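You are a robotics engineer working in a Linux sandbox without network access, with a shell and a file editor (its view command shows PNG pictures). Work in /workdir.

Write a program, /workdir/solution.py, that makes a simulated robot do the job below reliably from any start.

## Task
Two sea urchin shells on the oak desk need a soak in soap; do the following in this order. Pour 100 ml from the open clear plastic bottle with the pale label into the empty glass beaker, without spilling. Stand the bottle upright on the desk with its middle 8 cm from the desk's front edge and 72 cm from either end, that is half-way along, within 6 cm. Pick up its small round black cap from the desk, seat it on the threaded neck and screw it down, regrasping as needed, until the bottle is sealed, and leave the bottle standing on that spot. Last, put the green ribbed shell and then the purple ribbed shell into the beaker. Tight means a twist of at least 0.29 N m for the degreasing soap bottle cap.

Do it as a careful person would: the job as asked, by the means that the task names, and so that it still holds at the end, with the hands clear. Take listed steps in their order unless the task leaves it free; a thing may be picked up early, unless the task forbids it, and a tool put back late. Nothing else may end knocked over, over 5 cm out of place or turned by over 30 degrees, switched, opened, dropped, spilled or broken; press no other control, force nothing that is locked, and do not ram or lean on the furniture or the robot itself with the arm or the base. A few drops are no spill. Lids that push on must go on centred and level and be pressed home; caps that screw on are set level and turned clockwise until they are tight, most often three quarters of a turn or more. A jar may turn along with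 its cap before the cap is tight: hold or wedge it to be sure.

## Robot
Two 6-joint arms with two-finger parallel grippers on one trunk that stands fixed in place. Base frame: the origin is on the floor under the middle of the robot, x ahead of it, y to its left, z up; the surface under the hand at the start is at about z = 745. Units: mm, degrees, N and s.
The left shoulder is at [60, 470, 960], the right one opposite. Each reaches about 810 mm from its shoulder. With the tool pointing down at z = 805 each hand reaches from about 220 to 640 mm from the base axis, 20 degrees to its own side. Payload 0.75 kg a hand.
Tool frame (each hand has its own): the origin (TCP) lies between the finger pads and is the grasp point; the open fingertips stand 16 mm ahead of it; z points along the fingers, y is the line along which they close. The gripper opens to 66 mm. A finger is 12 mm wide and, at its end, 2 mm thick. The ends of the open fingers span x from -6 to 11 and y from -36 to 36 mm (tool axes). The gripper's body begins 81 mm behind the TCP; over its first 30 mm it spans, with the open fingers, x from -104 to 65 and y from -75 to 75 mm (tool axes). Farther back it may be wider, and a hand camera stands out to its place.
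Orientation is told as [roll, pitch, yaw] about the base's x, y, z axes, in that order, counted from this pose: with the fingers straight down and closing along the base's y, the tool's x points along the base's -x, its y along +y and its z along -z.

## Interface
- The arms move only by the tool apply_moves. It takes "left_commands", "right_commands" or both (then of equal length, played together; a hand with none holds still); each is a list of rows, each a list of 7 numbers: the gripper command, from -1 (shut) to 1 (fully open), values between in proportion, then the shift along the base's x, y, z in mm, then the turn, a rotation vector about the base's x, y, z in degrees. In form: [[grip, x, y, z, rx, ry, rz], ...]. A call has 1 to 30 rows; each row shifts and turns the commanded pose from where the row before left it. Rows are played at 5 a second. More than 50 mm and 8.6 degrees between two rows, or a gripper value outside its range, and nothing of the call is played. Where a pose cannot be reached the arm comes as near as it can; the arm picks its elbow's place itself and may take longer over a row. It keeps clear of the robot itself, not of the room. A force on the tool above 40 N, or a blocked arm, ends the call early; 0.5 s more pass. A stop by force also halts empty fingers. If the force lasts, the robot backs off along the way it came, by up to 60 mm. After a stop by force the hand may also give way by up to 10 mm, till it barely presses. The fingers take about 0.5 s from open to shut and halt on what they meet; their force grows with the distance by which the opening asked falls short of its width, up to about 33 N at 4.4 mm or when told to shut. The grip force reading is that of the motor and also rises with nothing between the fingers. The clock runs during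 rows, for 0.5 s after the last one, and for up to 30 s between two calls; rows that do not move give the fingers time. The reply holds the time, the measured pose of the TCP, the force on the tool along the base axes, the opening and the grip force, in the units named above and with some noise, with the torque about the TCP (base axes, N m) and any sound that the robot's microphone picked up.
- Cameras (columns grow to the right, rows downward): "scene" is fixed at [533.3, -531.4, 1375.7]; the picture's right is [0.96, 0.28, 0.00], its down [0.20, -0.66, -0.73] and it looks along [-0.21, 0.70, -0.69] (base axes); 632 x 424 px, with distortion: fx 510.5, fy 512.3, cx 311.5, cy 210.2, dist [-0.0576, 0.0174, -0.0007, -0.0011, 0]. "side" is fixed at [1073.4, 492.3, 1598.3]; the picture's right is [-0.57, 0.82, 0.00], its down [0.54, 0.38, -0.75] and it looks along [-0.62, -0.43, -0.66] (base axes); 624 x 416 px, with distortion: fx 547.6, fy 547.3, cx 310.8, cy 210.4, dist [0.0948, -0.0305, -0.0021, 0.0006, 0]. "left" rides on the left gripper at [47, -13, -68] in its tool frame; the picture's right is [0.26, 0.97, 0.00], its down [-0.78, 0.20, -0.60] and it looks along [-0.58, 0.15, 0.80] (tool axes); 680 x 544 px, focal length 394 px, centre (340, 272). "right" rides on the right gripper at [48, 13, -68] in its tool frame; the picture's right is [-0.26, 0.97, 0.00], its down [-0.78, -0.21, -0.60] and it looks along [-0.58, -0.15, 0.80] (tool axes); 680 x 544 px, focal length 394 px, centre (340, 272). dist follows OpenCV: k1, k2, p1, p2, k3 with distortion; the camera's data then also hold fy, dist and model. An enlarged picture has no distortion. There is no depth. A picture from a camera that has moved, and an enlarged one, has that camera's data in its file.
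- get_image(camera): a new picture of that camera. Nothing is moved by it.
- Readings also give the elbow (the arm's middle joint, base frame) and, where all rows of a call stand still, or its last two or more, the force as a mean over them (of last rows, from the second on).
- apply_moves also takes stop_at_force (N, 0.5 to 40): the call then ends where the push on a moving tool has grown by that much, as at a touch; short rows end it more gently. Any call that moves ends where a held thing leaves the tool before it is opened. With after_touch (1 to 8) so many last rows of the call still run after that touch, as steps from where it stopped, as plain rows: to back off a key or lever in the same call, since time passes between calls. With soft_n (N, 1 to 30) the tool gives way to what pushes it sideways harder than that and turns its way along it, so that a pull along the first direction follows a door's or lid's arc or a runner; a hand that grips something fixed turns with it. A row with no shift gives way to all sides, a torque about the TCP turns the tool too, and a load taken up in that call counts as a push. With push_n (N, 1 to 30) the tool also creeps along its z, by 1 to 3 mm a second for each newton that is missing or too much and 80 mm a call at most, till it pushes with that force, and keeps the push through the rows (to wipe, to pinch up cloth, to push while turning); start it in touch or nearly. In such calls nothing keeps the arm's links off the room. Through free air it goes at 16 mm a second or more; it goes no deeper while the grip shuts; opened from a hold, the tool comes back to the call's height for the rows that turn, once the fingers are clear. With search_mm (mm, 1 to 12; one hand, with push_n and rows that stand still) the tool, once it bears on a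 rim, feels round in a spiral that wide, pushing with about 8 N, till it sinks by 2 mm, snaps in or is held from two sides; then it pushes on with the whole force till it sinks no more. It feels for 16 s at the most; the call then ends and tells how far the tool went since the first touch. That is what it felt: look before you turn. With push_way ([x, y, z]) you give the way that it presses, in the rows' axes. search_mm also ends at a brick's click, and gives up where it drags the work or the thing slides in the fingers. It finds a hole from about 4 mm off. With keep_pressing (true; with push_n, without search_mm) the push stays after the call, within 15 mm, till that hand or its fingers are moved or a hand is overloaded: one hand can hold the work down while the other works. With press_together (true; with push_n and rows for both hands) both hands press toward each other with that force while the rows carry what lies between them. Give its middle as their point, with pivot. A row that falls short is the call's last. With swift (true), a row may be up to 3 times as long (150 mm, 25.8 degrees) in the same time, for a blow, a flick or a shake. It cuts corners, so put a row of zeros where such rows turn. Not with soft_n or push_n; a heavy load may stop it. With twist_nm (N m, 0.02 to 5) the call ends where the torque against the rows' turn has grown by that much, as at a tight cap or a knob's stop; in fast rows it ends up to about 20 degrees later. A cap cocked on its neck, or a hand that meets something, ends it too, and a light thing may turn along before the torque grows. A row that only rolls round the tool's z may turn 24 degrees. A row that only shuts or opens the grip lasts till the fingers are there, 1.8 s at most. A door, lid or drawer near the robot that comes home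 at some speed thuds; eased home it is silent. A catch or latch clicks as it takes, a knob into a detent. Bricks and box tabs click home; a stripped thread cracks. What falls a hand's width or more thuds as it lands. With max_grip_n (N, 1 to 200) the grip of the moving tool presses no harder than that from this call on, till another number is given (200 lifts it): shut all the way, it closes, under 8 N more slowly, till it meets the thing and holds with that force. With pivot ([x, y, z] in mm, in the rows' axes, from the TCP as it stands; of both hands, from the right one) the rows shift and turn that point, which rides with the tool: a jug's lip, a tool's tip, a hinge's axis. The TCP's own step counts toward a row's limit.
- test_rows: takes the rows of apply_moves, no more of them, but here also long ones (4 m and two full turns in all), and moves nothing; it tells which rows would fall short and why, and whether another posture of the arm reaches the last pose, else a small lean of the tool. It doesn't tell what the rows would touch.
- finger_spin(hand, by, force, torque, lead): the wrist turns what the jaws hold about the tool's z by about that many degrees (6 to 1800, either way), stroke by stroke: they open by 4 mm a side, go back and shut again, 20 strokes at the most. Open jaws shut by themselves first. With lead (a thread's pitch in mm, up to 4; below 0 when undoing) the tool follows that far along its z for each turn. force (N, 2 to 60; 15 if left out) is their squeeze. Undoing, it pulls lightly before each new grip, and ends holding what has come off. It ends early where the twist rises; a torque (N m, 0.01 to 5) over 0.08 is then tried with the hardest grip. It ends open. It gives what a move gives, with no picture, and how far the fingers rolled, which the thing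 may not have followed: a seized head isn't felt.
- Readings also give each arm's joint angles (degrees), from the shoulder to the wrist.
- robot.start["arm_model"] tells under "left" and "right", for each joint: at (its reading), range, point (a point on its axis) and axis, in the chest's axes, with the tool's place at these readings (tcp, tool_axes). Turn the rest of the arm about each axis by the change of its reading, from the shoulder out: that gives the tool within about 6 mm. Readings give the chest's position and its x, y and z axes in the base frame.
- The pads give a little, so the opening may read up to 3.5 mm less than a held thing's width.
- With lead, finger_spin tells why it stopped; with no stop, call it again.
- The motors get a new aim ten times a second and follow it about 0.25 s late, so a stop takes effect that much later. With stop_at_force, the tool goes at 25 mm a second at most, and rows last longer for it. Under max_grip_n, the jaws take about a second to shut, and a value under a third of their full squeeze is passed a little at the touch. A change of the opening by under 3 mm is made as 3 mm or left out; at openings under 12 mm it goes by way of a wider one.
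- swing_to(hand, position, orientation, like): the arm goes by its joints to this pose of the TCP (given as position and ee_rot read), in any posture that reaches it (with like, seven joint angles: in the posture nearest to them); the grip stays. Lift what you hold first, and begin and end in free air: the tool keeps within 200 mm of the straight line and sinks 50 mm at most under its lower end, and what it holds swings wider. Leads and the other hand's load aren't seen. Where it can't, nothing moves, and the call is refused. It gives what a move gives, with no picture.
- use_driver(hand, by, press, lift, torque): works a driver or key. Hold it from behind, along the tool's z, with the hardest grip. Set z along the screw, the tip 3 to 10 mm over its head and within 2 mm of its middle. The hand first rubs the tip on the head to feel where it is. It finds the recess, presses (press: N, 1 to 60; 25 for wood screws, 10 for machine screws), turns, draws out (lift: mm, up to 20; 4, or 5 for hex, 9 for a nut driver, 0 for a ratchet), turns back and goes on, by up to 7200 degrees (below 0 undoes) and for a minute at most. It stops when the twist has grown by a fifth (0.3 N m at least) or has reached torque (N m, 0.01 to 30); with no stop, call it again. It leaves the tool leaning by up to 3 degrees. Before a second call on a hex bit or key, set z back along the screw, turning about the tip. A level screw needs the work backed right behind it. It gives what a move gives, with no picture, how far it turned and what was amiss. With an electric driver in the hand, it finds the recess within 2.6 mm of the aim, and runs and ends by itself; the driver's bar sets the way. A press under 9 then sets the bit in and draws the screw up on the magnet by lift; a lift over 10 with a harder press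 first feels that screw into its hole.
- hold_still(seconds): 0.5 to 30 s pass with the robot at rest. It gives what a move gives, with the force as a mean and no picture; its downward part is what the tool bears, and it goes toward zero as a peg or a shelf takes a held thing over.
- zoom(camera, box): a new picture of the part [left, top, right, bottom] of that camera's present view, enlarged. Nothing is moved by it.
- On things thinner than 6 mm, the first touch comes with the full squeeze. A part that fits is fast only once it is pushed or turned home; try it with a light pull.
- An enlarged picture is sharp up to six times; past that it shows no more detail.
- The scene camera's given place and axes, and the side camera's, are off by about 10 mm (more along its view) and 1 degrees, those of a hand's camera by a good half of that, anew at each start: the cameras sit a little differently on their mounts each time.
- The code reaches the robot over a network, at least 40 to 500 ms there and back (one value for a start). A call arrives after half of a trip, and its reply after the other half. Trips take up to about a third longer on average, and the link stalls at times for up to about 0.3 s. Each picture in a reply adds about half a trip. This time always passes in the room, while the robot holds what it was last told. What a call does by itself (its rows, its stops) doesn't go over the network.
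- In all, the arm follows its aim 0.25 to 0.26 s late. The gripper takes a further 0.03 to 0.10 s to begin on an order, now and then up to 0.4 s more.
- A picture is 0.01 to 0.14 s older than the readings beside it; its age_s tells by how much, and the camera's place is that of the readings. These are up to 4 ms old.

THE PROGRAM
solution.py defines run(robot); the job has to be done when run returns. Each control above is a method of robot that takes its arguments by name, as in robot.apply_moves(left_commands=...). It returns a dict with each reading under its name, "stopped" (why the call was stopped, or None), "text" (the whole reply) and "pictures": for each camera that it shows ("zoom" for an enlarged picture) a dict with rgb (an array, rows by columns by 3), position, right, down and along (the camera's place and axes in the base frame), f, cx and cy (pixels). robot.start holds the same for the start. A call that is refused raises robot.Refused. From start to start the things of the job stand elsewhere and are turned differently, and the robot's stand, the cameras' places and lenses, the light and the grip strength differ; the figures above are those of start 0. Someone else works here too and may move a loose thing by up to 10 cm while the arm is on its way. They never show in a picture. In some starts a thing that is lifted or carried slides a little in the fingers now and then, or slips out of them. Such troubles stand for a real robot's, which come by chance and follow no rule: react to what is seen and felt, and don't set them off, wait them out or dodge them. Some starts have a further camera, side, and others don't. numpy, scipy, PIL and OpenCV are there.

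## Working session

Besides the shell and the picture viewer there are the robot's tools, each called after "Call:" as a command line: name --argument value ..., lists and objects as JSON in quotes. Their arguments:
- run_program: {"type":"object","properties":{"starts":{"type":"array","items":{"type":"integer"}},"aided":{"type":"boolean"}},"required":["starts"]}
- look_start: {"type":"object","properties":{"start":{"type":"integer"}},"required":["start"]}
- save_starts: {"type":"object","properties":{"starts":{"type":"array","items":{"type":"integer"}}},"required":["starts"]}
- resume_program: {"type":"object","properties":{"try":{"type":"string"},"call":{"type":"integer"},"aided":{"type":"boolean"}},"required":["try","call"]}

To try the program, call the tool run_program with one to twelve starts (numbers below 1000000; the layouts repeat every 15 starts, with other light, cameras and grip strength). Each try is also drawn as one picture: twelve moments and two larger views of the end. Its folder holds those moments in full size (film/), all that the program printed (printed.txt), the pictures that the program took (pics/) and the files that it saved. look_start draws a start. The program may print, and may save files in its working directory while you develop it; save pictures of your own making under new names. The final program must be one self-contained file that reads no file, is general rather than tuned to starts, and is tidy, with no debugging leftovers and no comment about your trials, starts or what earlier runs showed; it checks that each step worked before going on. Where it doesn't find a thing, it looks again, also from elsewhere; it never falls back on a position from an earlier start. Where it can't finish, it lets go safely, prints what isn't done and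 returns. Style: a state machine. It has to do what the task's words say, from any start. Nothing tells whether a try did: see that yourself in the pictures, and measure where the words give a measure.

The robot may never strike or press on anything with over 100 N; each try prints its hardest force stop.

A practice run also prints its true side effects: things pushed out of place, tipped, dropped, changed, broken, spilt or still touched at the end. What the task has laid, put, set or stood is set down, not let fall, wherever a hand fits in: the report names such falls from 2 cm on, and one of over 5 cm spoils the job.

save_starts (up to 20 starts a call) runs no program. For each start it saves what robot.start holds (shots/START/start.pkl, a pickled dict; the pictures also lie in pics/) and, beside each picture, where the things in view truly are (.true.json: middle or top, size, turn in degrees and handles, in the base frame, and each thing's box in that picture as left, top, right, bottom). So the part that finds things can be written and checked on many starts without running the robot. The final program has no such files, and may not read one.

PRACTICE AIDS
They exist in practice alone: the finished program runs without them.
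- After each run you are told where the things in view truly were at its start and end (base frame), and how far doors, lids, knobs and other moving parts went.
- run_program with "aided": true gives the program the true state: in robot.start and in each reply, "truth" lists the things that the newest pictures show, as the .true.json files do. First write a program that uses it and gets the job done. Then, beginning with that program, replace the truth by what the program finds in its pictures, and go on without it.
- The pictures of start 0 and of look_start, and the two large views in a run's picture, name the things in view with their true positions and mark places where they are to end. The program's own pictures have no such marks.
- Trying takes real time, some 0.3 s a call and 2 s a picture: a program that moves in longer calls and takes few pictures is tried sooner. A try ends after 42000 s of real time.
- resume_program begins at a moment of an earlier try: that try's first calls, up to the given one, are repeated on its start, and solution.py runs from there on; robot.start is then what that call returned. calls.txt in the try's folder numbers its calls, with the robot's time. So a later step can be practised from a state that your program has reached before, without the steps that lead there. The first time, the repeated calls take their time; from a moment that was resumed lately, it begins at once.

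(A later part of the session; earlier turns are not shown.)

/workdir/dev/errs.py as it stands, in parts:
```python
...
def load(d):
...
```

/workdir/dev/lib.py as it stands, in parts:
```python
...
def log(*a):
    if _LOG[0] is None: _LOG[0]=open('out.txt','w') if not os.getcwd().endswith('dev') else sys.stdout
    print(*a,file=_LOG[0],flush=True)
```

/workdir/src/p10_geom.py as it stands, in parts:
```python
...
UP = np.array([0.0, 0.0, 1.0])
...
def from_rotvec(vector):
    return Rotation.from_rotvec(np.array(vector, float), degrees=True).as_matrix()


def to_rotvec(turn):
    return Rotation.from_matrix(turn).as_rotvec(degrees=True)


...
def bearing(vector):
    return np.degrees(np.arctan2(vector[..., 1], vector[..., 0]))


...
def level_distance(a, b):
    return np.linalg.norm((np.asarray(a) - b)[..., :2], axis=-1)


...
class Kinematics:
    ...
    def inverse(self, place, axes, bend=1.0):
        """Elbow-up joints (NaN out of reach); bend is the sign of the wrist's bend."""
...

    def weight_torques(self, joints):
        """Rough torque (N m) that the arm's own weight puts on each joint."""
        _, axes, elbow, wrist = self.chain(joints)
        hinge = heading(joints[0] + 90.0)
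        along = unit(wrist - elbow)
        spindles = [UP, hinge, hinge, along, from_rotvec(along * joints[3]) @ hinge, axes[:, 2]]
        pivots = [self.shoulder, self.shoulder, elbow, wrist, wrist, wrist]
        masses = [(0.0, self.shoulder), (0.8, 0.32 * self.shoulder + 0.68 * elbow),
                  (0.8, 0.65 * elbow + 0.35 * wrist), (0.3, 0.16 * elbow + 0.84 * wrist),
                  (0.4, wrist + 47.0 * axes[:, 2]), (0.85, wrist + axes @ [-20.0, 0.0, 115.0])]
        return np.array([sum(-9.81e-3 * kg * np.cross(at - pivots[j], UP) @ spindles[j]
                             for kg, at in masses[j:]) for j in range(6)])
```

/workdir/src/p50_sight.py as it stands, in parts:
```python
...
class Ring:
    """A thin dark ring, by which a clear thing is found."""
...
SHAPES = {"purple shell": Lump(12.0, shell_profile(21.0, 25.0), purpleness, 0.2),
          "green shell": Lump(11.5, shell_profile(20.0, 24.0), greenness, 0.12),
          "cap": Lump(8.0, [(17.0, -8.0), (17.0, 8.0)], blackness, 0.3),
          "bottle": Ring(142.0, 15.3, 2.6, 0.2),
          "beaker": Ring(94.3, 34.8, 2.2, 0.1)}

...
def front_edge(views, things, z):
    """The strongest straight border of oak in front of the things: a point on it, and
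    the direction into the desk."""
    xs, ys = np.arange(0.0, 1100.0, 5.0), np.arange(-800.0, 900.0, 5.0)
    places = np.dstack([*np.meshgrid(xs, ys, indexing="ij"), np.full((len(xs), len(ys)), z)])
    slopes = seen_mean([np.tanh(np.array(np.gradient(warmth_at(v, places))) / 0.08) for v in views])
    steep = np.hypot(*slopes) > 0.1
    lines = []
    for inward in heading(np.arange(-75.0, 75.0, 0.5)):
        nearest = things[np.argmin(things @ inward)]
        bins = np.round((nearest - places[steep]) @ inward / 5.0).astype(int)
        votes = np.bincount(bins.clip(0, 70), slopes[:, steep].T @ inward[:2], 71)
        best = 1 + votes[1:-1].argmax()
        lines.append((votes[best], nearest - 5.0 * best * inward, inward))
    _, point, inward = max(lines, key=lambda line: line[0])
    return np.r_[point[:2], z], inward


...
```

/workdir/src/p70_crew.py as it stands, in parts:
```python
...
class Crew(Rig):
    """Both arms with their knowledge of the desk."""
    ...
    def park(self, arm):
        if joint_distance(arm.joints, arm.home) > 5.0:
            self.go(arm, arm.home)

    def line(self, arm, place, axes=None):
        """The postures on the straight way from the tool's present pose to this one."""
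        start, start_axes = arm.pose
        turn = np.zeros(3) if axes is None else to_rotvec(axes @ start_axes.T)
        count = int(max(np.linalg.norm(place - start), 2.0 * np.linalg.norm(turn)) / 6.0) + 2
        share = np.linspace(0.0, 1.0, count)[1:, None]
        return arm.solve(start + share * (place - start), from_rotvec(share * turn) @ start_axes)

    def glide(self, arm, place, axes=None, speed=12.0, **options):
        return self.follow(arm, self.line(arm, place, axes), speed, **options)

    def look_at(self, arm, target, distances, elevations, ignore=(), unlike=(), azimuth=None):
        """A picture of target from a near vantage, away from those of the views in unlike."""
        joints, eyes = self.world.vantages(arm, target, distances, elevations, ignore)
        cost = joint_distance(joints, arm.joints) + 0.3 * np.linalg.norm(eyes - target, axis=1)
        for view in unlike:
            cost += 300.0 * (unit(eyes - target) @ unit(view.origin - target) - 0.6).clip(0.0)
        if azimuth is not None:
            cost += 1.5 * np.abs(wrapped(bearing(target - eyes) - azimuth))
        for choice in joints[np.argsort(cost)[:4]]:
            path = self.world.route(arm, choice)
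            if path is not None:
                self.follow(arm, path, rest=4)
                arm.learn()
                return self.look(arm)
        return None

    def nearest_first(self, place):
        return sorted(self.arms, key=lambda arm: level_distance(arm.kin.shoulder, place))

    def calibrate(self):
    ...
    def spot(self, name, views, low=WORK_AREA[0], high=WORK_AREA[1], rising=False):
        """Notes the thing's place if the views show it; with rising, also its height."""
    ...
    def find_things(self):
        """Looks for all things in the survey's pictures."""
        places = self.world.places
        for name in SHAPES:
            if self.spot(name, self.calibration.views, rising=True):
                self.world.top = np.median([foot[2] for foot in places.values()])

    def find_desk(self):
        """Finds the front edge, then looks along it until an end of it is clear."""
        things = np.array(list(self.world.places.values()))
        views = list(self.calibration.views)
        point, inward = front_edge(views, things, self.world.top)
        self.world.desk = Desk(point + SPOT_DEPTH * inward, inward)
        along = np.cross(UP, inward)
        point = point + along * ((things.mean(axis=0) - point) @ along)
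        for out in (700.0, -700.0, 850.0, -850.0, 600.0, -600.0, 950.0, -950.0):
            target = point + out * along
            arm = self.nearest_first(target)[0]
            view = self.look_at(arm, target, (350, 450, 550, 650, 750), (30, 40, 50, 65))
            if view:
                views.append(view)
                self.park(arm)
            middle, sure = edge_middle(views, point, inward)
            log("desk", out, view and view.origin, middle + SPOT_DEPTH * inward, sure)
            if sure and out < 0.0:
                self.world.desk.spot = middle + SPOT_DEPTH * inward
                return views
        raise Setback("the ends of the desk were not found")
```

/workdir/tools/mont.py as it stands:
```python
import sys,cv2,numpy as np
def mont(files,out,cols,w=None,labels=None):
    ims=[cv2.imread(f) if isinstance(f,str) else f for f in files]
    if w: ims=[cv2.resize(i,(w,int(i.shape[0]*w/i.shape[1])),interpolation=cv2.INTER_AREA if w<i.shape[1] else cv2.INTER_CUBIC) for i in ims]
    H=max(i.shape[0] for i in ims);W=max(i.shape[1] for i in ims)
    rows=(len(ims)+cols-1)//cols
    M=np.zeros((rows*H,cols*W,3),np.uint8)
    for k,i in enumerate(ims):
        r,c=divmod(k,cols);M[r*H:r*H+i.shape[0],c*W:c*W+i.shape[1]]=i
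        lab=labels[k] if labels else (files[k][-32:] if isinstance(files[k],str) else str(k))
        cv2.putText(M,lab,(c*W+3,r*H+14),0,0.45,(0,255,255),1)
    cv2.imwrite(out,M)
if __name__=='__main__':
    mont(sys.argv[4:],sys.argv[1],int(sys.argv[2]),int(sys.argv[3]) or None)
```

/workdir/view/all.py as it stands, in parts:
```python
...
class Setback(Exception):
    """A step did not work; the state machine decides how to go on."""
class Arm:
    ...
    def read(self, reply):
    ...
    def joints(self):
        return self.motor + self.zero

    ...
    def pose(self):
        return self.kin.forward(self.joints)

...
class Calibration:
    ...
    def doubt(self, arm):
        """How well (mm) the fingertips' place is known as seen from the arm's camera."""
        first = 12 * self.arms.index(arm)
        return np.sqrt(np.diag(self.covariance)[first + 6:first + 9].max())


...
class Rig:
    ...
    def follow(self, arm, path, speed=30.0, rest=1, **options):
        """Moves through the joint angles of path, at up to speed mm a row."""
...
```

View /workdir/view/a.png

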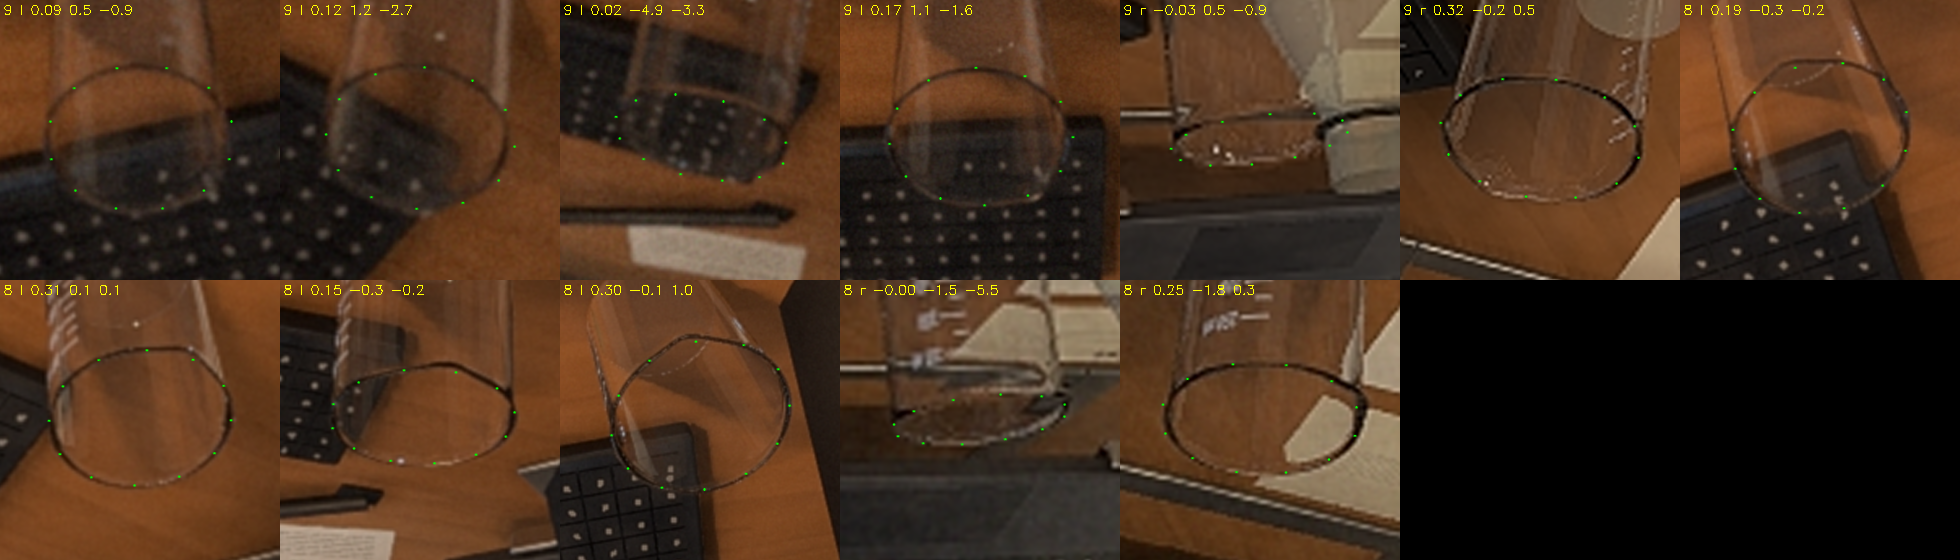

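```bash
cd /workdir/dev; python - <<'E'
p='/workdir/src/p50_sight.py'; s=open(p).read()
s=s.replace('Ring(94.3, 34.8, 2.2, 0.1)','Ring(94.3, 34.8, 2.8, 0.12)')
s=s.replace('nearest - 5.0 * best * inward','nearest - (5.0 * best - 4.0) * inward')
open(p,'w').write(s)
p='/workdir/src/p70_crew.py'; s=open(p).read()
i=s.index('    def line(');j=s.index('    def look_at')
s=s[:i]+'''    def glide(self, arm, place, axes=None, speed=12.0, **options):
        """Moves the tool straight to a pose, with no regard to what it may touch."""
        poses = [arm.pose, (place, arm.pose[1] if axes is None else axes)]
        path = arm.kin.straight(poses, np.sign(arm.joints[4]))
        if np.isnan(path).any():
            raise Setback(f"the {arm.name} arm cannot reach that far")
        return self.follow(arm, path, speed, **options)

'''+s[j:]
s=s.replace('''    def find_desk(self):''','''    def search(self, name):
        """Looks down on one part of the desk after another until the thing is found."""
        self.world.places.pop(name, None)
        desk, views = self.world.desk, []
        for depth, along in itertools.product((120.0, 30.0, 200.0), (40, -120, 200, -280)):
            target = desk.spot + depth * desk.inward + along * np.cross(UP, desk.inward)
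            for arm in self.nearest_first(target):
                view = self.look_at(arm, target, (330.0, 380.0), (60.0, 75.0, 90.0),
                                    azimuth=bearing(-desk.inward))
                if view:
                    self.park(arm)
                    views.append(view)
                    if self.spot(name, views[-1:]) or self.spot(name, views[-4:]):
                        return
                    break
        raise Setback(f"the {name} was not found")

    def locate(self, name, arm, azimuth=None):
        """Measures the thing's place anew with this arm's camera, and gives the picture."""
        shape, places, misses = SHAPES[name], self.world.places, []
        for _ in range(6):
            foot = places[name]
            view = self.look_at(arm, foot + shape.height * UP, (170.0, 220.0, 280.0),
                                (55.0, 70.0, 85.0), (name,), misses, azimuth)
            if view is None:
                break
            if not self.spot(name, [view], foot[:2] - 130.0, foot[:2] + 130.0):
                misses.append(view)
                if len(misses) % 3 == 0:
                    self.search(name)
            elif level_distance(places[name], foot) < 20.0:
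                return view
        raise Setback(f"the {arm.name} hand got no clear sight of the {name}")

    def find_desk(self):''')
open(p,'w').write(s)
p='/workdir/src/p10_geom.py'; s=open(p).read()
s=s.replace('''    def weight_torques''','''    def straight(self, poses, bend):
        """Closely spaced joints on the straight lines through these (place, axes)."""
        parts = []
        for (start, start_axes), (end, end_axes) in zip(poses, poses[1:]):
            turn = to_rotvec(end_axes @ start_axes.T)
            count = int(max(np.linalg.norm(end - start), 2.0 * np.linalg.norm(turn)) / 6.0) + 2
            share = np.linspace(0.0, 1.0, count)[1:, None]
            parts.append(self.inverse(start + share * (end - start),
                                      from_rotvec(share * turn) @ start_axes, bend))
        return np.vstack(parts)

    def weight_torques''')
open(p,'w').write(s)
E
cat > ../solution.py <<'E'
import sys; sys.path.insert(0,'/workdir/dev')
from lib import *
def run(robot):
    c=Crew(robot)
    c.calibrate(); log('doubt',[c.calibration.doubt(a) for a in c.arms],c.calibration.agreement)
    c.find_things()
    views=c.calibration.views
    try:
        views=c.find_desk()
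        for n in SHAPES:
            if n not in c.world.places: c.search(n)
        for n in SHAPES:
            for a in c.nearest_first(c.world.places[n]):
                log('locate',n,a.name,c.world.places[n])
                keep=c.world.places[n]
                try: views.append(c.locate(n,a))
                except Setback as e: log(e)
                c.world.places[n]=keep
                if n=='beaker' or a is not c.nearest_first(keep)[0]: c.park(a)
                else: c.park(a)
    except Setback as e: log(e)
    for v in views: v.tones=None
    key=np.r_[robot.start['left_position'],robot.start['right_position']]
    pickle.dump((key,c.arms,c.world,views,c.calibration.pairs,c.calibration.covariance),open('log.pkl','wb'))
E
```

```text
(no output)
```

Call:
run_program --starts '[0,1,2,4,6,9,11,14]'

```text
start 0: the program ran to its end; ended at 158 s after 59 calls; force stops 0; side effects: none; picture: runs/007_start0/film.png
truly, at the start (base frame, mm): degreasing soap bottle middle [459.0, -39.0, 824.0], turned 43.0 degrees; lab beaker middle [625.0, 99.0, 792.0], turned -152.0 degrees; desk top top [672.0, -92.0, 745.0], turned -135.0 degrees; sea urchin shell middle [450.0, -164.0, 757.0], turned 66.0 degrees; sea urchin shell middle [523.0, -81.0, 757.0], turned 39.0 degrees; degreasing soap bottle cap middle [566.0, 170.0, 753.0], turned -135.0 degrees; mouse mat middle [339.0, -410.0, 746.0], turned -139.0 degrees; computer mouse middle [389.0, -431.0, 767.0], turned -65.0 degrees; keyboard middle [658.0, -156.0, 753.0], turned -134.0 degrees
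truly, at the end (base frame, mm): degreasing soap bottle middle [459.0, -39.0, 824.0], turned 43.0 degrees; lab beaker middle [625.0, 99.0, 792.0], turned -152.0 degrees; desk top top [672.0, -92.0, 745.0], turned -135.0 degrees; sea urchin shell middle [450.0, -164.0, 757.0], turned 66.0 degrees; sea urchin shell middle [523.0, -81.0, 757.0], turned 39.0 degrees; desk lamp shade middle [439.0, -678.0, 1059.0], turned to -0.0 degrees (shut -10.0, open 45.0); wide monitor power button middle [508.0, -579.0, 861.0], slid to -0.0 (shut 0.0, open 3.0); desk lamp lower arm middle [385.0, -760.0, 930.0], turned to -0.0 degrees (shut -30.0, open 20.0); computer mouse middle [389.0, -431.0, 767.0], turned -65.0 degrees; mouse mat middle [339.0, -410.0, 746.0], turned -139.0 degrees; desk lamp switch middle [367.0, -699.0, 783.0], turned to -0.0 degrees (shut 0.0, open 50.0); desk lamp middle [407.0, -739.0, 770.0], turned -135.0 degrees
truly, parts that move: desk lamp shade turns from -10 (shut) to 45 (open) degrees: -0 at the start, -0 to -0 on the way, -0 at the end; desk lamp lower arm turns from -30 (shut) to 20 (open) degrees: -0 at the start, -0 to -0 on the way, -0 at the end; desk lamp switch turns from 0 (shut) to 50 (open) degrees: -0 at the start, -0 to -0 on the way, -0 at the end; desk lamp upper arm turns from -30 (shut) to 40 (open) degrees: -0 at the start, -0 to -0 on the way, -0 at the end; wide monitor power button slides from 0 (shut) to 3 (open) mm: -0 at the start, -0 to -0 on the way, -0 at the end; earbud case lid turns from 0 (shut) to 110 (open) degrees: -0 at the start, -0 to -0 on the way, -0 at the end

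start 1: the program ran to its end; ended at 223 s after 79 calls; force stops 0; side effects: none; picture: runs/007_start1/film.png
truly, at the start (base frame, mm): degreasing soap bottle middle [397.0, 89.0, 824.0], turned 49.0 degrees; lab beaker middle [510.0, 349.0, 792.0], turned -56.0 degrees; desk top top [640.0, 210.0, 745.0], turned -90.0 degrees; sea urchin shell middle [506.0, -53.0, 757.0], turned -96.0 degrees; sea urchin shell middle [555.0, 114.0, 757.0], turned 70.0 degrees; degreasing soap bottle cap middle [380.0, 320.0, 753.0], turned -90.0 degrees; folded invoice middle [435.0, 505.0, 745.0], its own corners [[321.0, 534.0, 745.0], [490.0, 401.0, 745.0], [549.0, 476.0, 745.0], [380.0, 609.0, 745.0]], 100% lying open; leaflet middle [510.0, 585.0, 745.0], its own corners [[406.0, 617.0, 745.0], [559.0, 488.0, 745.0], [614.0, 553.0, 745.0], [461.0, 682.0, 745.0]], 100% lying open; earbud case lid middle [389.0, 700.0, 765.0], turned to -0.0 degrees (shut 0.0, open 110.0)
truly, at the end (base frame, mm): degreasing soap bottle middle [397.0, 89.0, 824.0], turned 49.0 degrees; lab beaker middle [510.0, 349.0, 792.0], turned -56.0 degrees; desk top top [640.0, 210.0, 745.0], turned -90.0 degrees; sea urchin shell middle [506.0, -53.0, 757.0], turned -96.0 degrees; sea urchin shell middle [555.0, 114.0, 757.0], turned 70.0 degrees; folded invoice middle [435.0, 505.0, 745.0], its own corners [[321.0, 534.0, 745.0], [490.0, 401.0, 745.0], [549.0, 476.0, 745.0], [380.0, 609.0, 745.0]], 100% lying open; degreasing soap bottle cap middle [380.0, 320.0, 753.0], turned -90.0 degrees; earbud case lid middle [389.0, 700.0, 765.0], turned to -0.0 degrees (shut 0.0, open 110.0); earbud case middle [390.0, 700.0, 753.0], turned -78.0 degrees; leaflet middle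 [510.0, 585.0, 745.0], its own corners [[406.0, 617.0, 745.0], [559.0, 488.0, 745.0], [614.0, 553.0, 745.0], [461.0, 682.0, 745.0]], 100% lying open
truly, parts that move: earbud case lid turns from 0 (shut) to 110 (open) degrees: -0 at the start, -0 to -0 on the way, -0 at the end

start 2: the program ran to its end; ended at 172 s after 64 calls; force stops 0; side effects: none; picture: runs/007_start2/film.png
truly, at the start (base frame, mm): degreasing soap bottle middle [430.0, -4.0, 824.0], turned -11.0 degrees; lab beaker middle [547.0, 20.0, 792.0], turned 39.0 degrees; desk top top [672.0, -92.0, 745.0], turned -135.0 degrees; sea urchin shell middle [349.0, -168.0, 757.0], turned -42.0 degrees; sea urchin shell middle [503.0, -81.0, 757.0], turned 104.0 degrees; mouse mat middle [339.0, -410.0, 746.0], turned -139.0 degrees; computer mouse middle [389.0, -431.0, 767.0], turned -65.0 degrees; keyboard middle [658.0, -156.0, 753.0], turned -134.0 degrees; degreasing soap bottle cap middle [566.0, 170.0, 753.0], turned -135.0 degrees
truly, at the end (base frame, mm): degreasing soap bottle middle [430.0, -4.0, 824.0], turned -11.0 degrees; lab beaker middle [547.0, 20.0, 792.0], turned 39.0 degrees; desk top top [672.0, -92.0, 745.0], turned -135.0 degrees; sea urchin shell middle [349.0, -168.0, 757.0], turned -42.0 degrees; sea urchin shell middle [503.0, -81.0, 757.0], turned 104.0 degrees; desk lamp lower arm middle [385.0, -760.0, 930.0], turned to -0.0 degrees (shut -30.0, open 20.0); desk lamp switch middle [367.0, -699.0, 783.0], turned to -0.0 degrees (shut 0.0, open 50.0); mouse mat middle [339.0, -410.0, 746.0], turned -139.0 degrees; computer mouse middle [389.0, -431.0, 767.0], turned -65.0 degrees; inkjet printer power button middle [255.0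, -912.0, 810.0], slid to -0.0 (shut 0.0, open 3.0); desk lamp middle [407.0, -739.0, 770.0], turned -135.0 degrees
truly, parts that move: desk lamp lower arm turns from -30 (shut) to 20 (open) degrees: -0 at the start, -0 to -0 on the way, -0 at the end; desk lamp switch turns from 0 (shut) to 50 (open) degrees: -0 at the start, -0 to -0 on the way, -0 at the end; desk lamp shade turns from -10 (shut) to 45 (open) degrees: -0 at the start, -0 to -0 on the way, -0 at the end; desk lamp upper arm turns from -30 (shut) to 40 (open) degrees: -0 at the start, -0 to -0 on the way, -0 at the end; wide monitor power button slides from 0 (shut) to 3 (open) mm: -0 at the start, -0 to -0 on the way, -0 at the end; earbud case lid turns from 0 (shut) to 110 (open) degrees: -0 at the start, -0 to -0 on the way, -0 at the end; inkjet printer power button slides from 0 (shut) to 3 (open) mm: -0 at the start, -0 to -0 on the way, -0 at the end

start 4: the program ran to its end; ended at 232 s after 84 calls; force stops 0; side effects: none; picture: runs/007_start4/film.png
truly, at the start (base frame, mm): degreasing soap bottle middle [449.0, 250.0, 824.0], turned -173.0 degrees; lab beaker middle [534.0, 135.0, 792.0], turned 9.0 degrees; desk top top [640.0, 160.0, 745.0], turned -90.0 degrees; sea urchin shell middle [458.0, -26.0, 757.0], turned -39.0 degrees; sea urchin shell middle [425.0, 85.0, 757.0], turned -5.0 degrees; degreasing soap bottle cap middle [380.0, 270.0, 753.0], turned -90.0 degrees
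truly, at the end (base frame, mm): degreasing soap bottle middle [449.0, 250.0, 824.0], turned -173.0 degrees; lab beaker middle [534.0, 135.0, 792.0], turned 9.0 degrees; desk top top [640.0, 160.0, 745.0], turned -90.0 degrees; sea urchin shell middle [458.0, -26.0, 757.0], turned -39.0 degrees; sea urchin shell middle [425.0, 85.0, 757.0], turned -5.0 degrees; folded invoice middle [435.0, 455.0, 745.0], its own corners [[321.0, 484.0, 745.0], [491.0, 351.0, 745.0], [549.0, 426.0, 745.0], [380.0, 559.0, 745.0]], 100% lying open; earbud case lid middle [389.0, 650.0, 765.0], turned to -0.0 degrees (shut 0.0, open 110.0); earbud case middle [390.0, 650.0, 753.0], turned -78.0 degrees; degreasing soap bottle cap middle [380.0, 270.0, 753.0], turned -90.0 degrees; leaflet middle [510.0, 535.0, 745.0], its own corners [[406.0, 567.0, 745.0], [559.0, 438.0, 745.0], [614.0, 503.0, 745.0], [461.0, 632.0, 745.0]], 100% lying open
truly, parts that move: earbud case lid turns from 0 (shut) to 110 (open) degrees: -0 at the start, -0 to -0 on the way, -0 at the end

start 6: the program ran to its end; ended at 179 s after 62 calls; force stops 0; side effects: none; picture: runs/007_start6/film.png
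truly, at the start (base frame, mm): degreasing soap bottle middle [439.0, -120.0, 824.0], turned 2.0 degrees; lab beaker middle [601.0, -107.0, 792.0], turned 41.0 degrees; desk top top [672.0, -163.0, 745.0], turned -135.0 degrees; sea urchin shell middle [438.0, -282.0, 757.0], turned 111.0 degrees; sea urchin shell middle [522.0, -185.0, 757.0], turned -111.0 degrees; degreasing soap bottle cap middle [566.0, 99.0, 753.0], turned -135.0 degrees
truly, at the end (base frame, mm): degreasing soap bottle middle [439.0, -120.0, 824.0], turned 2.0 degrees; lab beaker middle [601.0, -107.0, 792.0], turned 41.0 degrees; desk top top [672.0, -163.0, 745.0], turned -135.0 degrees; sea urchin shell middle [438.0, -282.0, 757.0], turned 111.0 degrees; sea urchin shell middle [522.0, -185.0, 757.0], turned -111.0 degrees; mouse mat middle [339.0, -481.0, 746.0], turned -139.0 degrees; computer mouse middle [389.0, -502.0, 767.0], turned -65.0 degrees; desk lamp shade middle [439.0, -749.0, 1059.0], turned to -0.0 degrees (shut -10.0, open 45.0); desk lamp switch middle [367.0, -770.0, 783.0], turned to -0.0 degrees (shut 0.0, open 50.0); desk lamp lower arm middle [385.0, -831.0, 930.0], turned to -0.0 degrees (shut -30.0, open 20.0); desk lamp middle [407.0, -810.0, 770.0], turned -135.0 degrees
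truly, parts that move: desk lamp shade turns from -10 (shut) to 45 (open) degrees: -0 at the start, -0 to -0 on the way, -0 at the end; desk lamp lower arm turns from -30 (shut) to 20 (open) degrees: -0 at the start, -0 to -0 on the way, -0 at the end; desk lamp switch turns from 0 (shut) to 50 (open) degrees: -0 at the start, -0 to -0 on the way, -0 at the end; desk lamp upper arm turns from -30 (shut) to 40 (open) degrees: -0 at the start, -0 to -0 on the way, -0 at the end; wide monitor power button slides from 0 (shut) to 3 (open) mm: -0 at the start, -0 to -0 on the way, -0 at the end; earbud case lid turns from 0 (shut) to 110 (open) degrees: -0 at the start, -0 to -0 on the way, -0 at the end; inkjet printer ink door turns from 0 (shut) to 85 (open) degrees: 0 at the start, 0 to 0 on the way, 0 at the end; inkjet printer power button slides from 0 (shut) to 3 (open) mm: -0 at the start, -0 to -0 on the way, -0 at the end

start 9: the program ran to its end; ended at 242 s after 82 calls; force stops 0; side effects: none; picture: runs/007_start9/film.png
truly, at the start (base frame, mm): degreasing soap bottle middle [496.0, 107.0, 824.0], turned -128.0 degrees; lab beaker middle [587.0, 247.0, 792.0], turned -141.0 degrees; desk top top [690.0, 160.0, 745.0], turned -90.0 degrees; sea urchin shell middle [471.0, 0.0, 757.0], turned -169.0 degrees; sea urchin shell middle [546.0, -20.0, 757.0], turned -138.0 degrees; degreasing soap bottle cap middle [430.0, 270.0, 753.0], turned -90.0 degrees
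truly, at the end (base frame, mm): degreasing soap bottle middle [496.0, 107.0, 824.0], turned -128.0 degrees; lab beaker middle [587.0, 247.0, 792.0], turned -141.0 degrees; desk top top [690.0, 160.0, 745.0], turned -90.0 degrees; sea urchin shell middle [471.0, 0.0, 757.0], turned -169.0 degrees; sea urchin shell middle [546.0, -20.0, 757.0], turned -138.0 degrees; earbud case lid middle [439.0, 650.0, 765.0], turned to -0.0 degrees (shut 0.0, open 110.0); folded invoice middle [485.0, 455.0, 745.0], its own corners [[371.0, 484.0, 745.0], [540.0, 351.0, 745.0], [599.0, 426.0, 745.0], [430.0, 559.0, 745.0]], 100% lying open; earbud case middle [440.0, 650.0, 753.0], turned -78.0 degrees; degreasing soap bottle cap middle [430.0, 270.0, 753.0], turned -90.0 degrees; leaflet middle [560.0, 535.0, 745.0], its own corners [[456.0, 567.0, 745.0], [609.0, 438.0, 745.0], [664.0, 503.0, 745.0], [511.0, 632.0, 745.0]], 100% lying open
truly, parts that move: earbud case lid turns from 0 (shut) to 110 (open) degrees: -0 at the start, -0 to -0 on the way, -0 at the end

start 11: the program ran to its end; ended at 134 s after 53 calls; force stops 0; side effects: none; picture: runs/007_start11/film.png
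truly, at the start (base frame, mm): degreasing soap bottle middle [427.0, -188.0, 824.0], turned -167.0 degrees; lab beaker middle [521.0, -63.0, 792.0], turned 96.0 degrees; desk top top [566.0, -269.0, 745.0], turned -135.0 degrees; sea urchin shell middle [337.0, -248.0, 757.0], turned -32.0 degrees; sea urchin shell middle [418.0, -291.0, 757.0], turned -135.0 degrees; degreasing soap bottle cap middle [460.0, -7.0, 753.0], turned -135.0 degrees; wide monitor middle [678.0, -508.0, 981.0], turned -135.0 degrees; keyboard middle [552.0, -332.0, 753.0], turned -134.0 degrees; china chick middle [654.0, -449.0, 766.0], turned -135.0 degrees
truly, at the end (base frame, mm): degreasing soap bottle middle [427.0, -188.0, 824.0], turned -167.0 degrees; lab beaker middle [521.0, -63.0, 792.0], turned 96.0 degrees; desk top top [566.0, -269.0, 745.0], turned -135.0 degrees; sea urchin shell middle [337.0, -248.0, 757.0], turned -32.0 degrees; sea urchin shell middle [418.0, -291.0, 757.0], turned -135.0 degrees; mouse mat middle [233.0, -587.0, 746.0], turned -139.0 degrees; computer mouse middle [283.0, -608.0, 767.0], turned -65.0 degrees; desk lamp switch middle [261.0, -876.0, 783.0], turned to -0.0 degrees (shut 0.0, open 50.0); desk lamp lower arm middle [279.0, -937.0, 930.0], turned to -0.0 degrees (shut -30.0, open 20.0)
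truly, parts that move: earbud case lid turns from 0 (shut) to 110 (open) degrees: -0 at the start, -0 to -0 on the way, -0 at the end; desk lamp shade turns from -10 (shut) to 45 (open) degrees: -0 at the start, -0 to -0 on the way, -0 at the end; wide monitor power button slides from 0 (shut) to 3 (open) mm: -0 at the start, -0 to -0 on the way, -0 at the end; desk lamp switch turns from 0 (shut) to 50 (open) degrees: -0 at the start, -0 to -0 on the way, -0 at the end; desk lamp lower arm turns from -30 (shut) to 20 (open) degrees: -0 at the start, -0 to -0 on the way, -0 at the end

start 14: the program ran to its end; ended at 175 s after 69 calls; force stops 1, the hardest at 40 N; side effects: none; picture: runs/007_start14/film.png
truly, at the start (base frame, mm): degreasing soap bottle middle [323.0, 75.0, 824.0], turned 89.0 degrees; lab beaker middle [461.0, 258.0, 792.0], turned 29.0 degrees; desk top top [590.0, 210.0, 745.0], turned -90.0 degrees; sea urchin shell middle [420.0, 58.0, 757.0], turned 84.0 degrees; sea urchin shell middle [497.0, 110.0, 757.0], turned -126.0 degrees; degreasing soap bottle cap middle [330.0, 320.0, 753.0], turned -90.0 degrees; folded invoice middle [385.0, 505.0, 745.0], its own corners [[271.0, 534.0, 745.0], [440.0, 401.0, 745.0], [499.0, 476.0, 745.0], [330.0, 609.0, 745.0]], 100% lying open; mouse mat middle [580.0, -250.0, 746.0], turned -94.0 degrees; leaflet middle [460.0, 585.0, 745.0], its own corners [[356.0, 617.0, 745.0], [509.0, 488.0, 745.0], [564.0, 553.0, 745.0], [411.0, 682.0, 745.0]], 100% lying open; computer mouse middle [630.0, -230.0, 767.0], turned -20.0 degrees; earbud case lid middle [339.0, 700.0, 765.0], turned to -0.0 degrees (shut 0.0, open 110.0)
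truly, at the end (base frame, mm): degreasing soap bottle middle [323.0, 75.0, 824.0], turned 89.0 degrees; lab beaker middle [461.0, 258.0, 792.0], turned 29.0 degrees; desk top top [590.0, 210.0, 745.0], turned -90.0 degrees; sea urchin shell middle [420.0, 58.0, 757.0], turned 84.0 degrees; sea urchin shell middle [497.0, 110.0, 757.0], turned -126.0 degrees; degreasing soap bottle cap middle [330.0, 320.0, 753.0], turned -90.0 degrees; folded invoice middle [385.0, 505.0, 745.0], its own corners [[271.0, 534.0, 745.0], [440.0, 401.0, 745.0], [499.0, 476.0, 745.0], [330.0, 609.0, 745.0]], 100% lying open; keyboard middle [625.0, 155.0, 753.0], turned -89.0 degrees; earbud case lid middle [339.0, 700.0, 765.0], turned to -0.0 degrees (shut 0.0, open 110.0); leaflet middle [460.0, 585.0, 745.0], its own corners [[356.0, 617.0, 745.0], [509.0, 488.0, 745.0], [564.0, 553.0, 745.0], [411.0, 682.0, 745.0]], 100% lying open; earbud case middle [340.0, 700.0, 753.0], turned -78.0 degrees
truly, parts that move: earbud case lid turns from 0 (shut) to 110 (open) degrees: -0 at the start, -0 to -0 on the way, -0 at the end; wide monitor power button slides from 0 (shut) to 3 (open) mm: -0 at the start, -0 to -0 on the way, -0 at the end; desk lamp shade turns from -10 (shut) to 45 (open) degrees: -0 at the start, -0 to -0 on the way, -0 at the end; laptop lid turns from 0 (shut) to 125 (open) degrees: 97 at the start, 97 to 97 on the way, 97 at the end
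```

```bash
cd /workdir/runs; for s in 0 1 9 14; do echo "== $s"; cut -c1-110 007_start$s/out.txt; done
```

```text
== 0
doubt [np.float64(1.2398407859108413), np.float64(0.8738520716166162)] 0.9206443914081146
spot purple shell 20 [524.3  -81.15 753.72] 1.28 0.36 10.3
spot green shell 20 [ 450.95 -164.43  753.42] 1.22 0.26 10.6
spot cap 20 [567.7  170.68 748.85] 2.49 0.57 10.3
spot bottle 20 [460.95 -38.05 883.42] 0.37 0.40 6.7
spot beaker 20 [624.6   98.65 836.47] 0.27 0.29 7.4
desk 700.0 [609.   536.81 917.47] [572.36 176.75 741.72] False
desk -700.0 None [572.36 176.75 741.72] False
desk 850.0 [740.28 572.1  919.22] [519.33 123.72 741.72] False
desk -850.0 None [519.33 123.72 741.72] False
desk 600.0 [566.74 476.37 965.54] [529.94 134.33 741.72] False
desk -600.0 None [529.94 134.33 741.72] False
desk 950.0 [737.53 596.14 966.51] [508.72 113.11 741.72] False
desk -950.0 [-197.06 -683.28 1059.22] [508.72 113.11 741.72] False
the ends of the desk were not found
== 1
doubt [np.float64(1.6476967388210595), np.float64(1.6349183299839476)] 0.852910052910053
spot purple shell 20 [547.2  116.23 758.33] 1.69 0.48 9.1
spot green shell 20 [499.05 -49.9  757.43] 1.34 0.28 10.2
spot cap 20 [371.72 320.95 753.15] 2.42 0.59 7.3
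spot bottle 20 [389.9   90.4  887.33] 0.30 0.40 7.7
spot beaker 20 [501.9  349.45 840.82] 0.26 0.34 6.0
desk 700.0 [ 286.41  639.5  1012.57] [371.7  209.64 745.93] True
desk -700.0 [ 298.35 -388.51 1057.53] [371.7  209.64 745.93] True
locate purple shell left [547.2  116.23 746.33]
spot purple shell 1 [547.32 116.05 758.33] 0.92 0.48 1.0
locate purple shell right [547.2  116.23 746.33]
spot purple shell 1 [547.55 117.28 758.33] 1.02 0.57 1.0
locate green shell right [499.05 -49.9  745.93]
spot green shell 1 [499.53 -49.3  757.43] 0.72 0.25 1.0
locate green shell left [499.05 -49.9  745.93]
spot green shell 1 [499.05 -51.15 757.43] 0.81 0.27 1.0
locate cap left [371.72 320.95 745.15]
spot cap 1 [372.17 320.62 753.15] 1.40 0.43 1.0
locate cap right [371.72 320.95 745.15]
spot cap 1 [371.75 322.8  753.15] 1.36 0.65 1.0
locate bottle left [389.9   90.4  745.33]
spot bottle 1 [390.    90.3  887.33] 0.36 0.64 1.0
locate bottle right [389.9   90.4  745.33]
spot bottle 1 [390.1   92.   887.33] 0.31 0.79 1.0
locate beaker left [501.9  349.45 746.52]
spot beaker 1 [503.25 349.15 840.82] 0.22 0.45 1.0
locate beaker right [501.9  349.45 746.52]
the right hand got no clear sight of the beaker
== 9
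doubt [np.float64(1.5613032937582239), np.float64(1.4038322460448507)] 0.8730964467005076
spot purple shell 20 [545.7  -26.02 757.35] 1.71 0.36 10.5
spot green shell 20 [470.57  -5.47 756.95] 1.35 0.23 10.3
spot cap 20 [433.65 262.68 753.7 ] 2.46 0.53 8.0
spot bottle 20 [498.75  98.35 886.25] 0.43 0.35 8.0
spot beaker 20 [587.9  236.35 842.1 ] 0.12 0.13 6.9
desk 700.0 [ 299.33  596.77 1010.39] [431.7  153.84 745.45] True
desk -700.0 [ 272.63 -456.2  1057.22] [431.7  153.84 745.45] True
locate purple shell right [545.7  -26.02 745.35]
spot purple shell 1 [545.78 -24.78 757.35] 1.08 0.58 1.0
locate purple shell left [545.7  -26.02 745.35]
spot purple shell 1 [544.9  -27.43 757.35] 1.04 0.48 1.0
locate green shell right [470.57  -5.47 745.45]
spot green shell 1 [470.6   -4.22 756.95] 0.69 0.25 1.0
locate green shell left [470.57  -5.47 745.45]
spot green shell 1 [470.77  -6.02 756.95] 0.86 0.24 1.0
locate cap left [433.65 262.68 745.7 ]
spot cap 1 [433.62 263.25 753.7 ] 1.41 0.41 1.0
locate cap right [433.65 262.68 745.7 ]
spot cap 1 [432.8  267.03 753.7 ] 1.29 0.58 1.0
locate bottle left [498.75  98.35 744.25]
spot bottle 1 [498.1   99.5  886.25] 0.37 0.65 1.0
locate bottle right [498.75  98.35 744.25]
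spot bottle 1 [497.2  103.25 886.25] 0.31 0.59 1.0
locate beaker left [587.9  236.35 747.8 ]
spot beaker 1 [589.9 237.3 842.1] 0.19 0.31 1.0
locate beaker right [587.9  236.35 747.8 ]
spot beaker 1 [589.05 239.5  842.1 ] 0.18 0.36 1.0
== 14
doubt [np.float64(0.8495996123939664), np.float64(1.7832989781717834)] 0.86084142394822
spot purple shell 20 [488.65 104.6  754.25] 1.78 0.52 10.3
spot green shell 20 [410.68  53.48 754.43] 1.26 0.29 10.8
spot cap 20 [323.93 317.03 751.91] 2.27 0.56 6.1
spot bottle 20 [315.1   72.   885.12] 0.37 0.39 6.8
spot beaker 20 [457.05 254.05 837.02] 0.39 0.42 7.8
desk 700.0 [ 244.74  636.73 1010.76] [320.27 205.92 742.93] True
desk -700.0 [ 272.32 -396.09 1056.35] [320.27 205.92 742.93] True
locate purple shell left [488.65 104.6  742.25]
spot purple shell 1 [488.7  104.03 754.25] 0.98 0.43 1.0
locate purple shell right [488.65 104.6  742.25]
spot purple shell 1 [488.9  104.5  754.25] 1.04 0.45 1.0
locate green shell left [410.68  53.48 742.93]
spot green shell 1 [411.45  52.87 754.43] 0.82 0.24 1.0
locate green shell right [410.68  53.48 742.93]
spot green shell 1 [410.98  52.97 754.43] 0.68 0.23 1.0
locate cap left [323.93 317.03 743.91]
spot cap 1 [323.8  316.6  751.91] 1.37 0.41 1.0
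locate cap right [323.93 317.03 743.91]
spot cap 1 [322.77 316.85 751.91] 1.41 0.58 1.0
the right arm was stopped: stopped in row 3 (right hand): the force on the tool passed its limit at 40 N (the 
```

```bash
cd /workdir/runs; tail -1 007_start14/out.txt; tail -4 007_start14/calls.txt; for s in 2 4 6 11; do echo "== $s"; grep -v -e '^spot' -e '^locate' 007_start$s/out.txt | cut -c1-110; done; ls 007_start0/pics | tail -8; python ../tools/mont.py ../view/a.png 3 600 $(ls 007_start0/pics/*.png | tail -5) $(ls 007_start14/film/* | tail -1)
```

```text
the right arm was stopped: stopped in row 3 (right hand): the force on the tool passed its limit at 40 N (the readings are from after the stop); the commanded pose is now the measured one
66 172.3 s apply_moves
67 173.7 s apply_moves
68 173.8 s get_image
69 174.9 s apply_moves
== 2
doubt [np.float64(1.3173003940619454), np.float64(0.901403107403395)] 0.9236518953550453
desk 700.0 [567.24 507.87 916.5 ] [660.85 275.48 741.2 ] False
desk -700.0 None [660.85 275.48 741.2 ] False
desk 850.0 [704.   544.62 915.78] [515.89 130.52 741.2 ] False
desk -850.0 [-309.88 -771.45  964.19] [515.89 130.52 741.2 ] False
desk 600.0 [518.24 516.16 964.22] [568.92 183.56 741.2 ] False
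desk -600.0 None [568.92 183.56 741.2 ] False
desk 950.0 [698.47 567.47 967.93] [519.42 134.06 741.2 ] False
apply_moves was refused: row 1 steps farther than a row can; nothing moved
== 4
doubt [np.float64(0.8369126811684586), np.float64(1.0236783580389504)] 0.8949579831932774
desk 700.0 [ 287.91  618.3  1008.9 ] [368.8  163.73 743.7 ] True
desk -700.0 [ 290.04 -407.27 1058.63] [368.8  163.73 743.7 ] True
== 6
doubt [np.float64(1.40282191975717), np.float64(1.0818672186039853)] 0.94146581406788
desk 700.0 [562.34 512.73 919.69] [685.43 224.24 742.95] False
desk -700.0 None [685.43 224.24 742.95] False
desk 850.0 [677.56 546.22 920.  ] [639.47 178.28 742.95] False
desk -850.0 [ -17.69 -799.21  918.33] [639.47 178.28 742.95] False
desk 600.0 [523.36 443.92 967.41] [635.93 174.74 742.95] False
desk -600.0 None [635.93 174.74 742.95] False
desk 950.0 [700.23 496.79 968.73] [597.04 135.85 742.95] False
apply_moves was refused: row 1 steps farther than a row can; nothing moved
== 11
doubt [np.float64(0.8266023413542547), np.float64(0.7628570399442519)] 0.9455730164814105
desk 700.0 [540.38 456.52 968.7 ] [552.76  91.37 743.38] False
desk -700.0 None [552.76  91.37 743.38] False
desk 850.0 [616.   482.68 919.41] [581.05 119.66 743.38] True
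apply_moves was refused: row 1 steps farther than a row can; nothing moved
064_left.json
064_left.png
068_left.json
068_left.png
072_left.json
072_left.png
076_right.json
076_right.png
```

View /workdir/view/a.png

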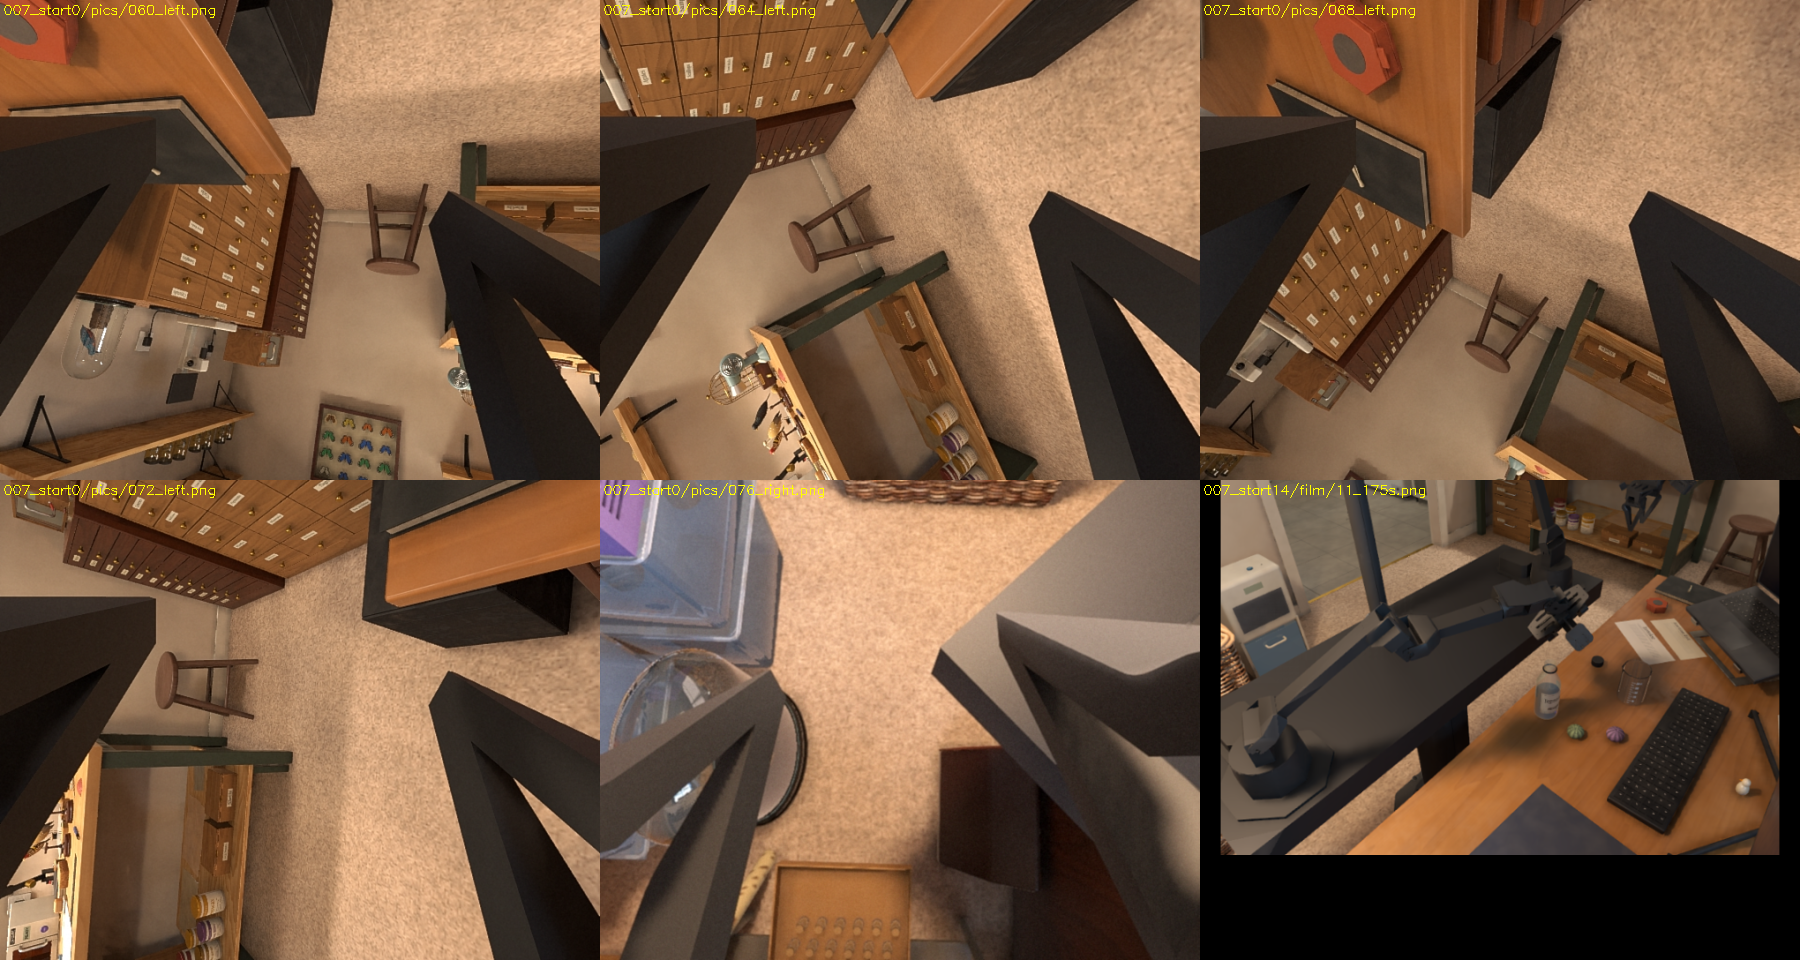

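```bash
cd /workdir/dev; cat >> lib.py <<'E'
def load_run(path):
    key,arms,world,views,pairs,cov=pickle.load(open(path,'rb'))
    for v in views: v.tones=None
    return arms,world,views
E
cat > t_edge.py <<'E'
from lib import *
rows=[];lab=[]
for s in map(int,sys.argv[1:]):
    arms,w,V=load_run(f'/workdir/runs/007_start{s}/log.pkl')
    if len(V)==20:
        import json
        for f in sorted(glob.glob(f'/workdir/runs/007_start{s}/pics/*.png'))[-8:]:
            d=json.load(open(f[:-3]+'json'))
            if int(os.path.basename(f)[:3])<58: continue
            print(f,d.keys()); break
        break
E
python t_edge.py 0; cat ../runs/007_start0/pics/060_left.json
```

```text
/workdir/runs/007_start0/pics/060_left.png dict_keys(['position', 'right', 'down', 'along', 'f', 'cx', 'cy', 'age_s'])
{"position": [595.2, 528.3, 923.5], "right": [-0.4726, 0.865, -0.1685], "down": [0.1797, 0.2817, 0.9425], "along": [0.8627, 0.4152, -0.2886], "f": 394.5, "cx": 340.0, "cy": 272.0, "age_s": 0.03}
```

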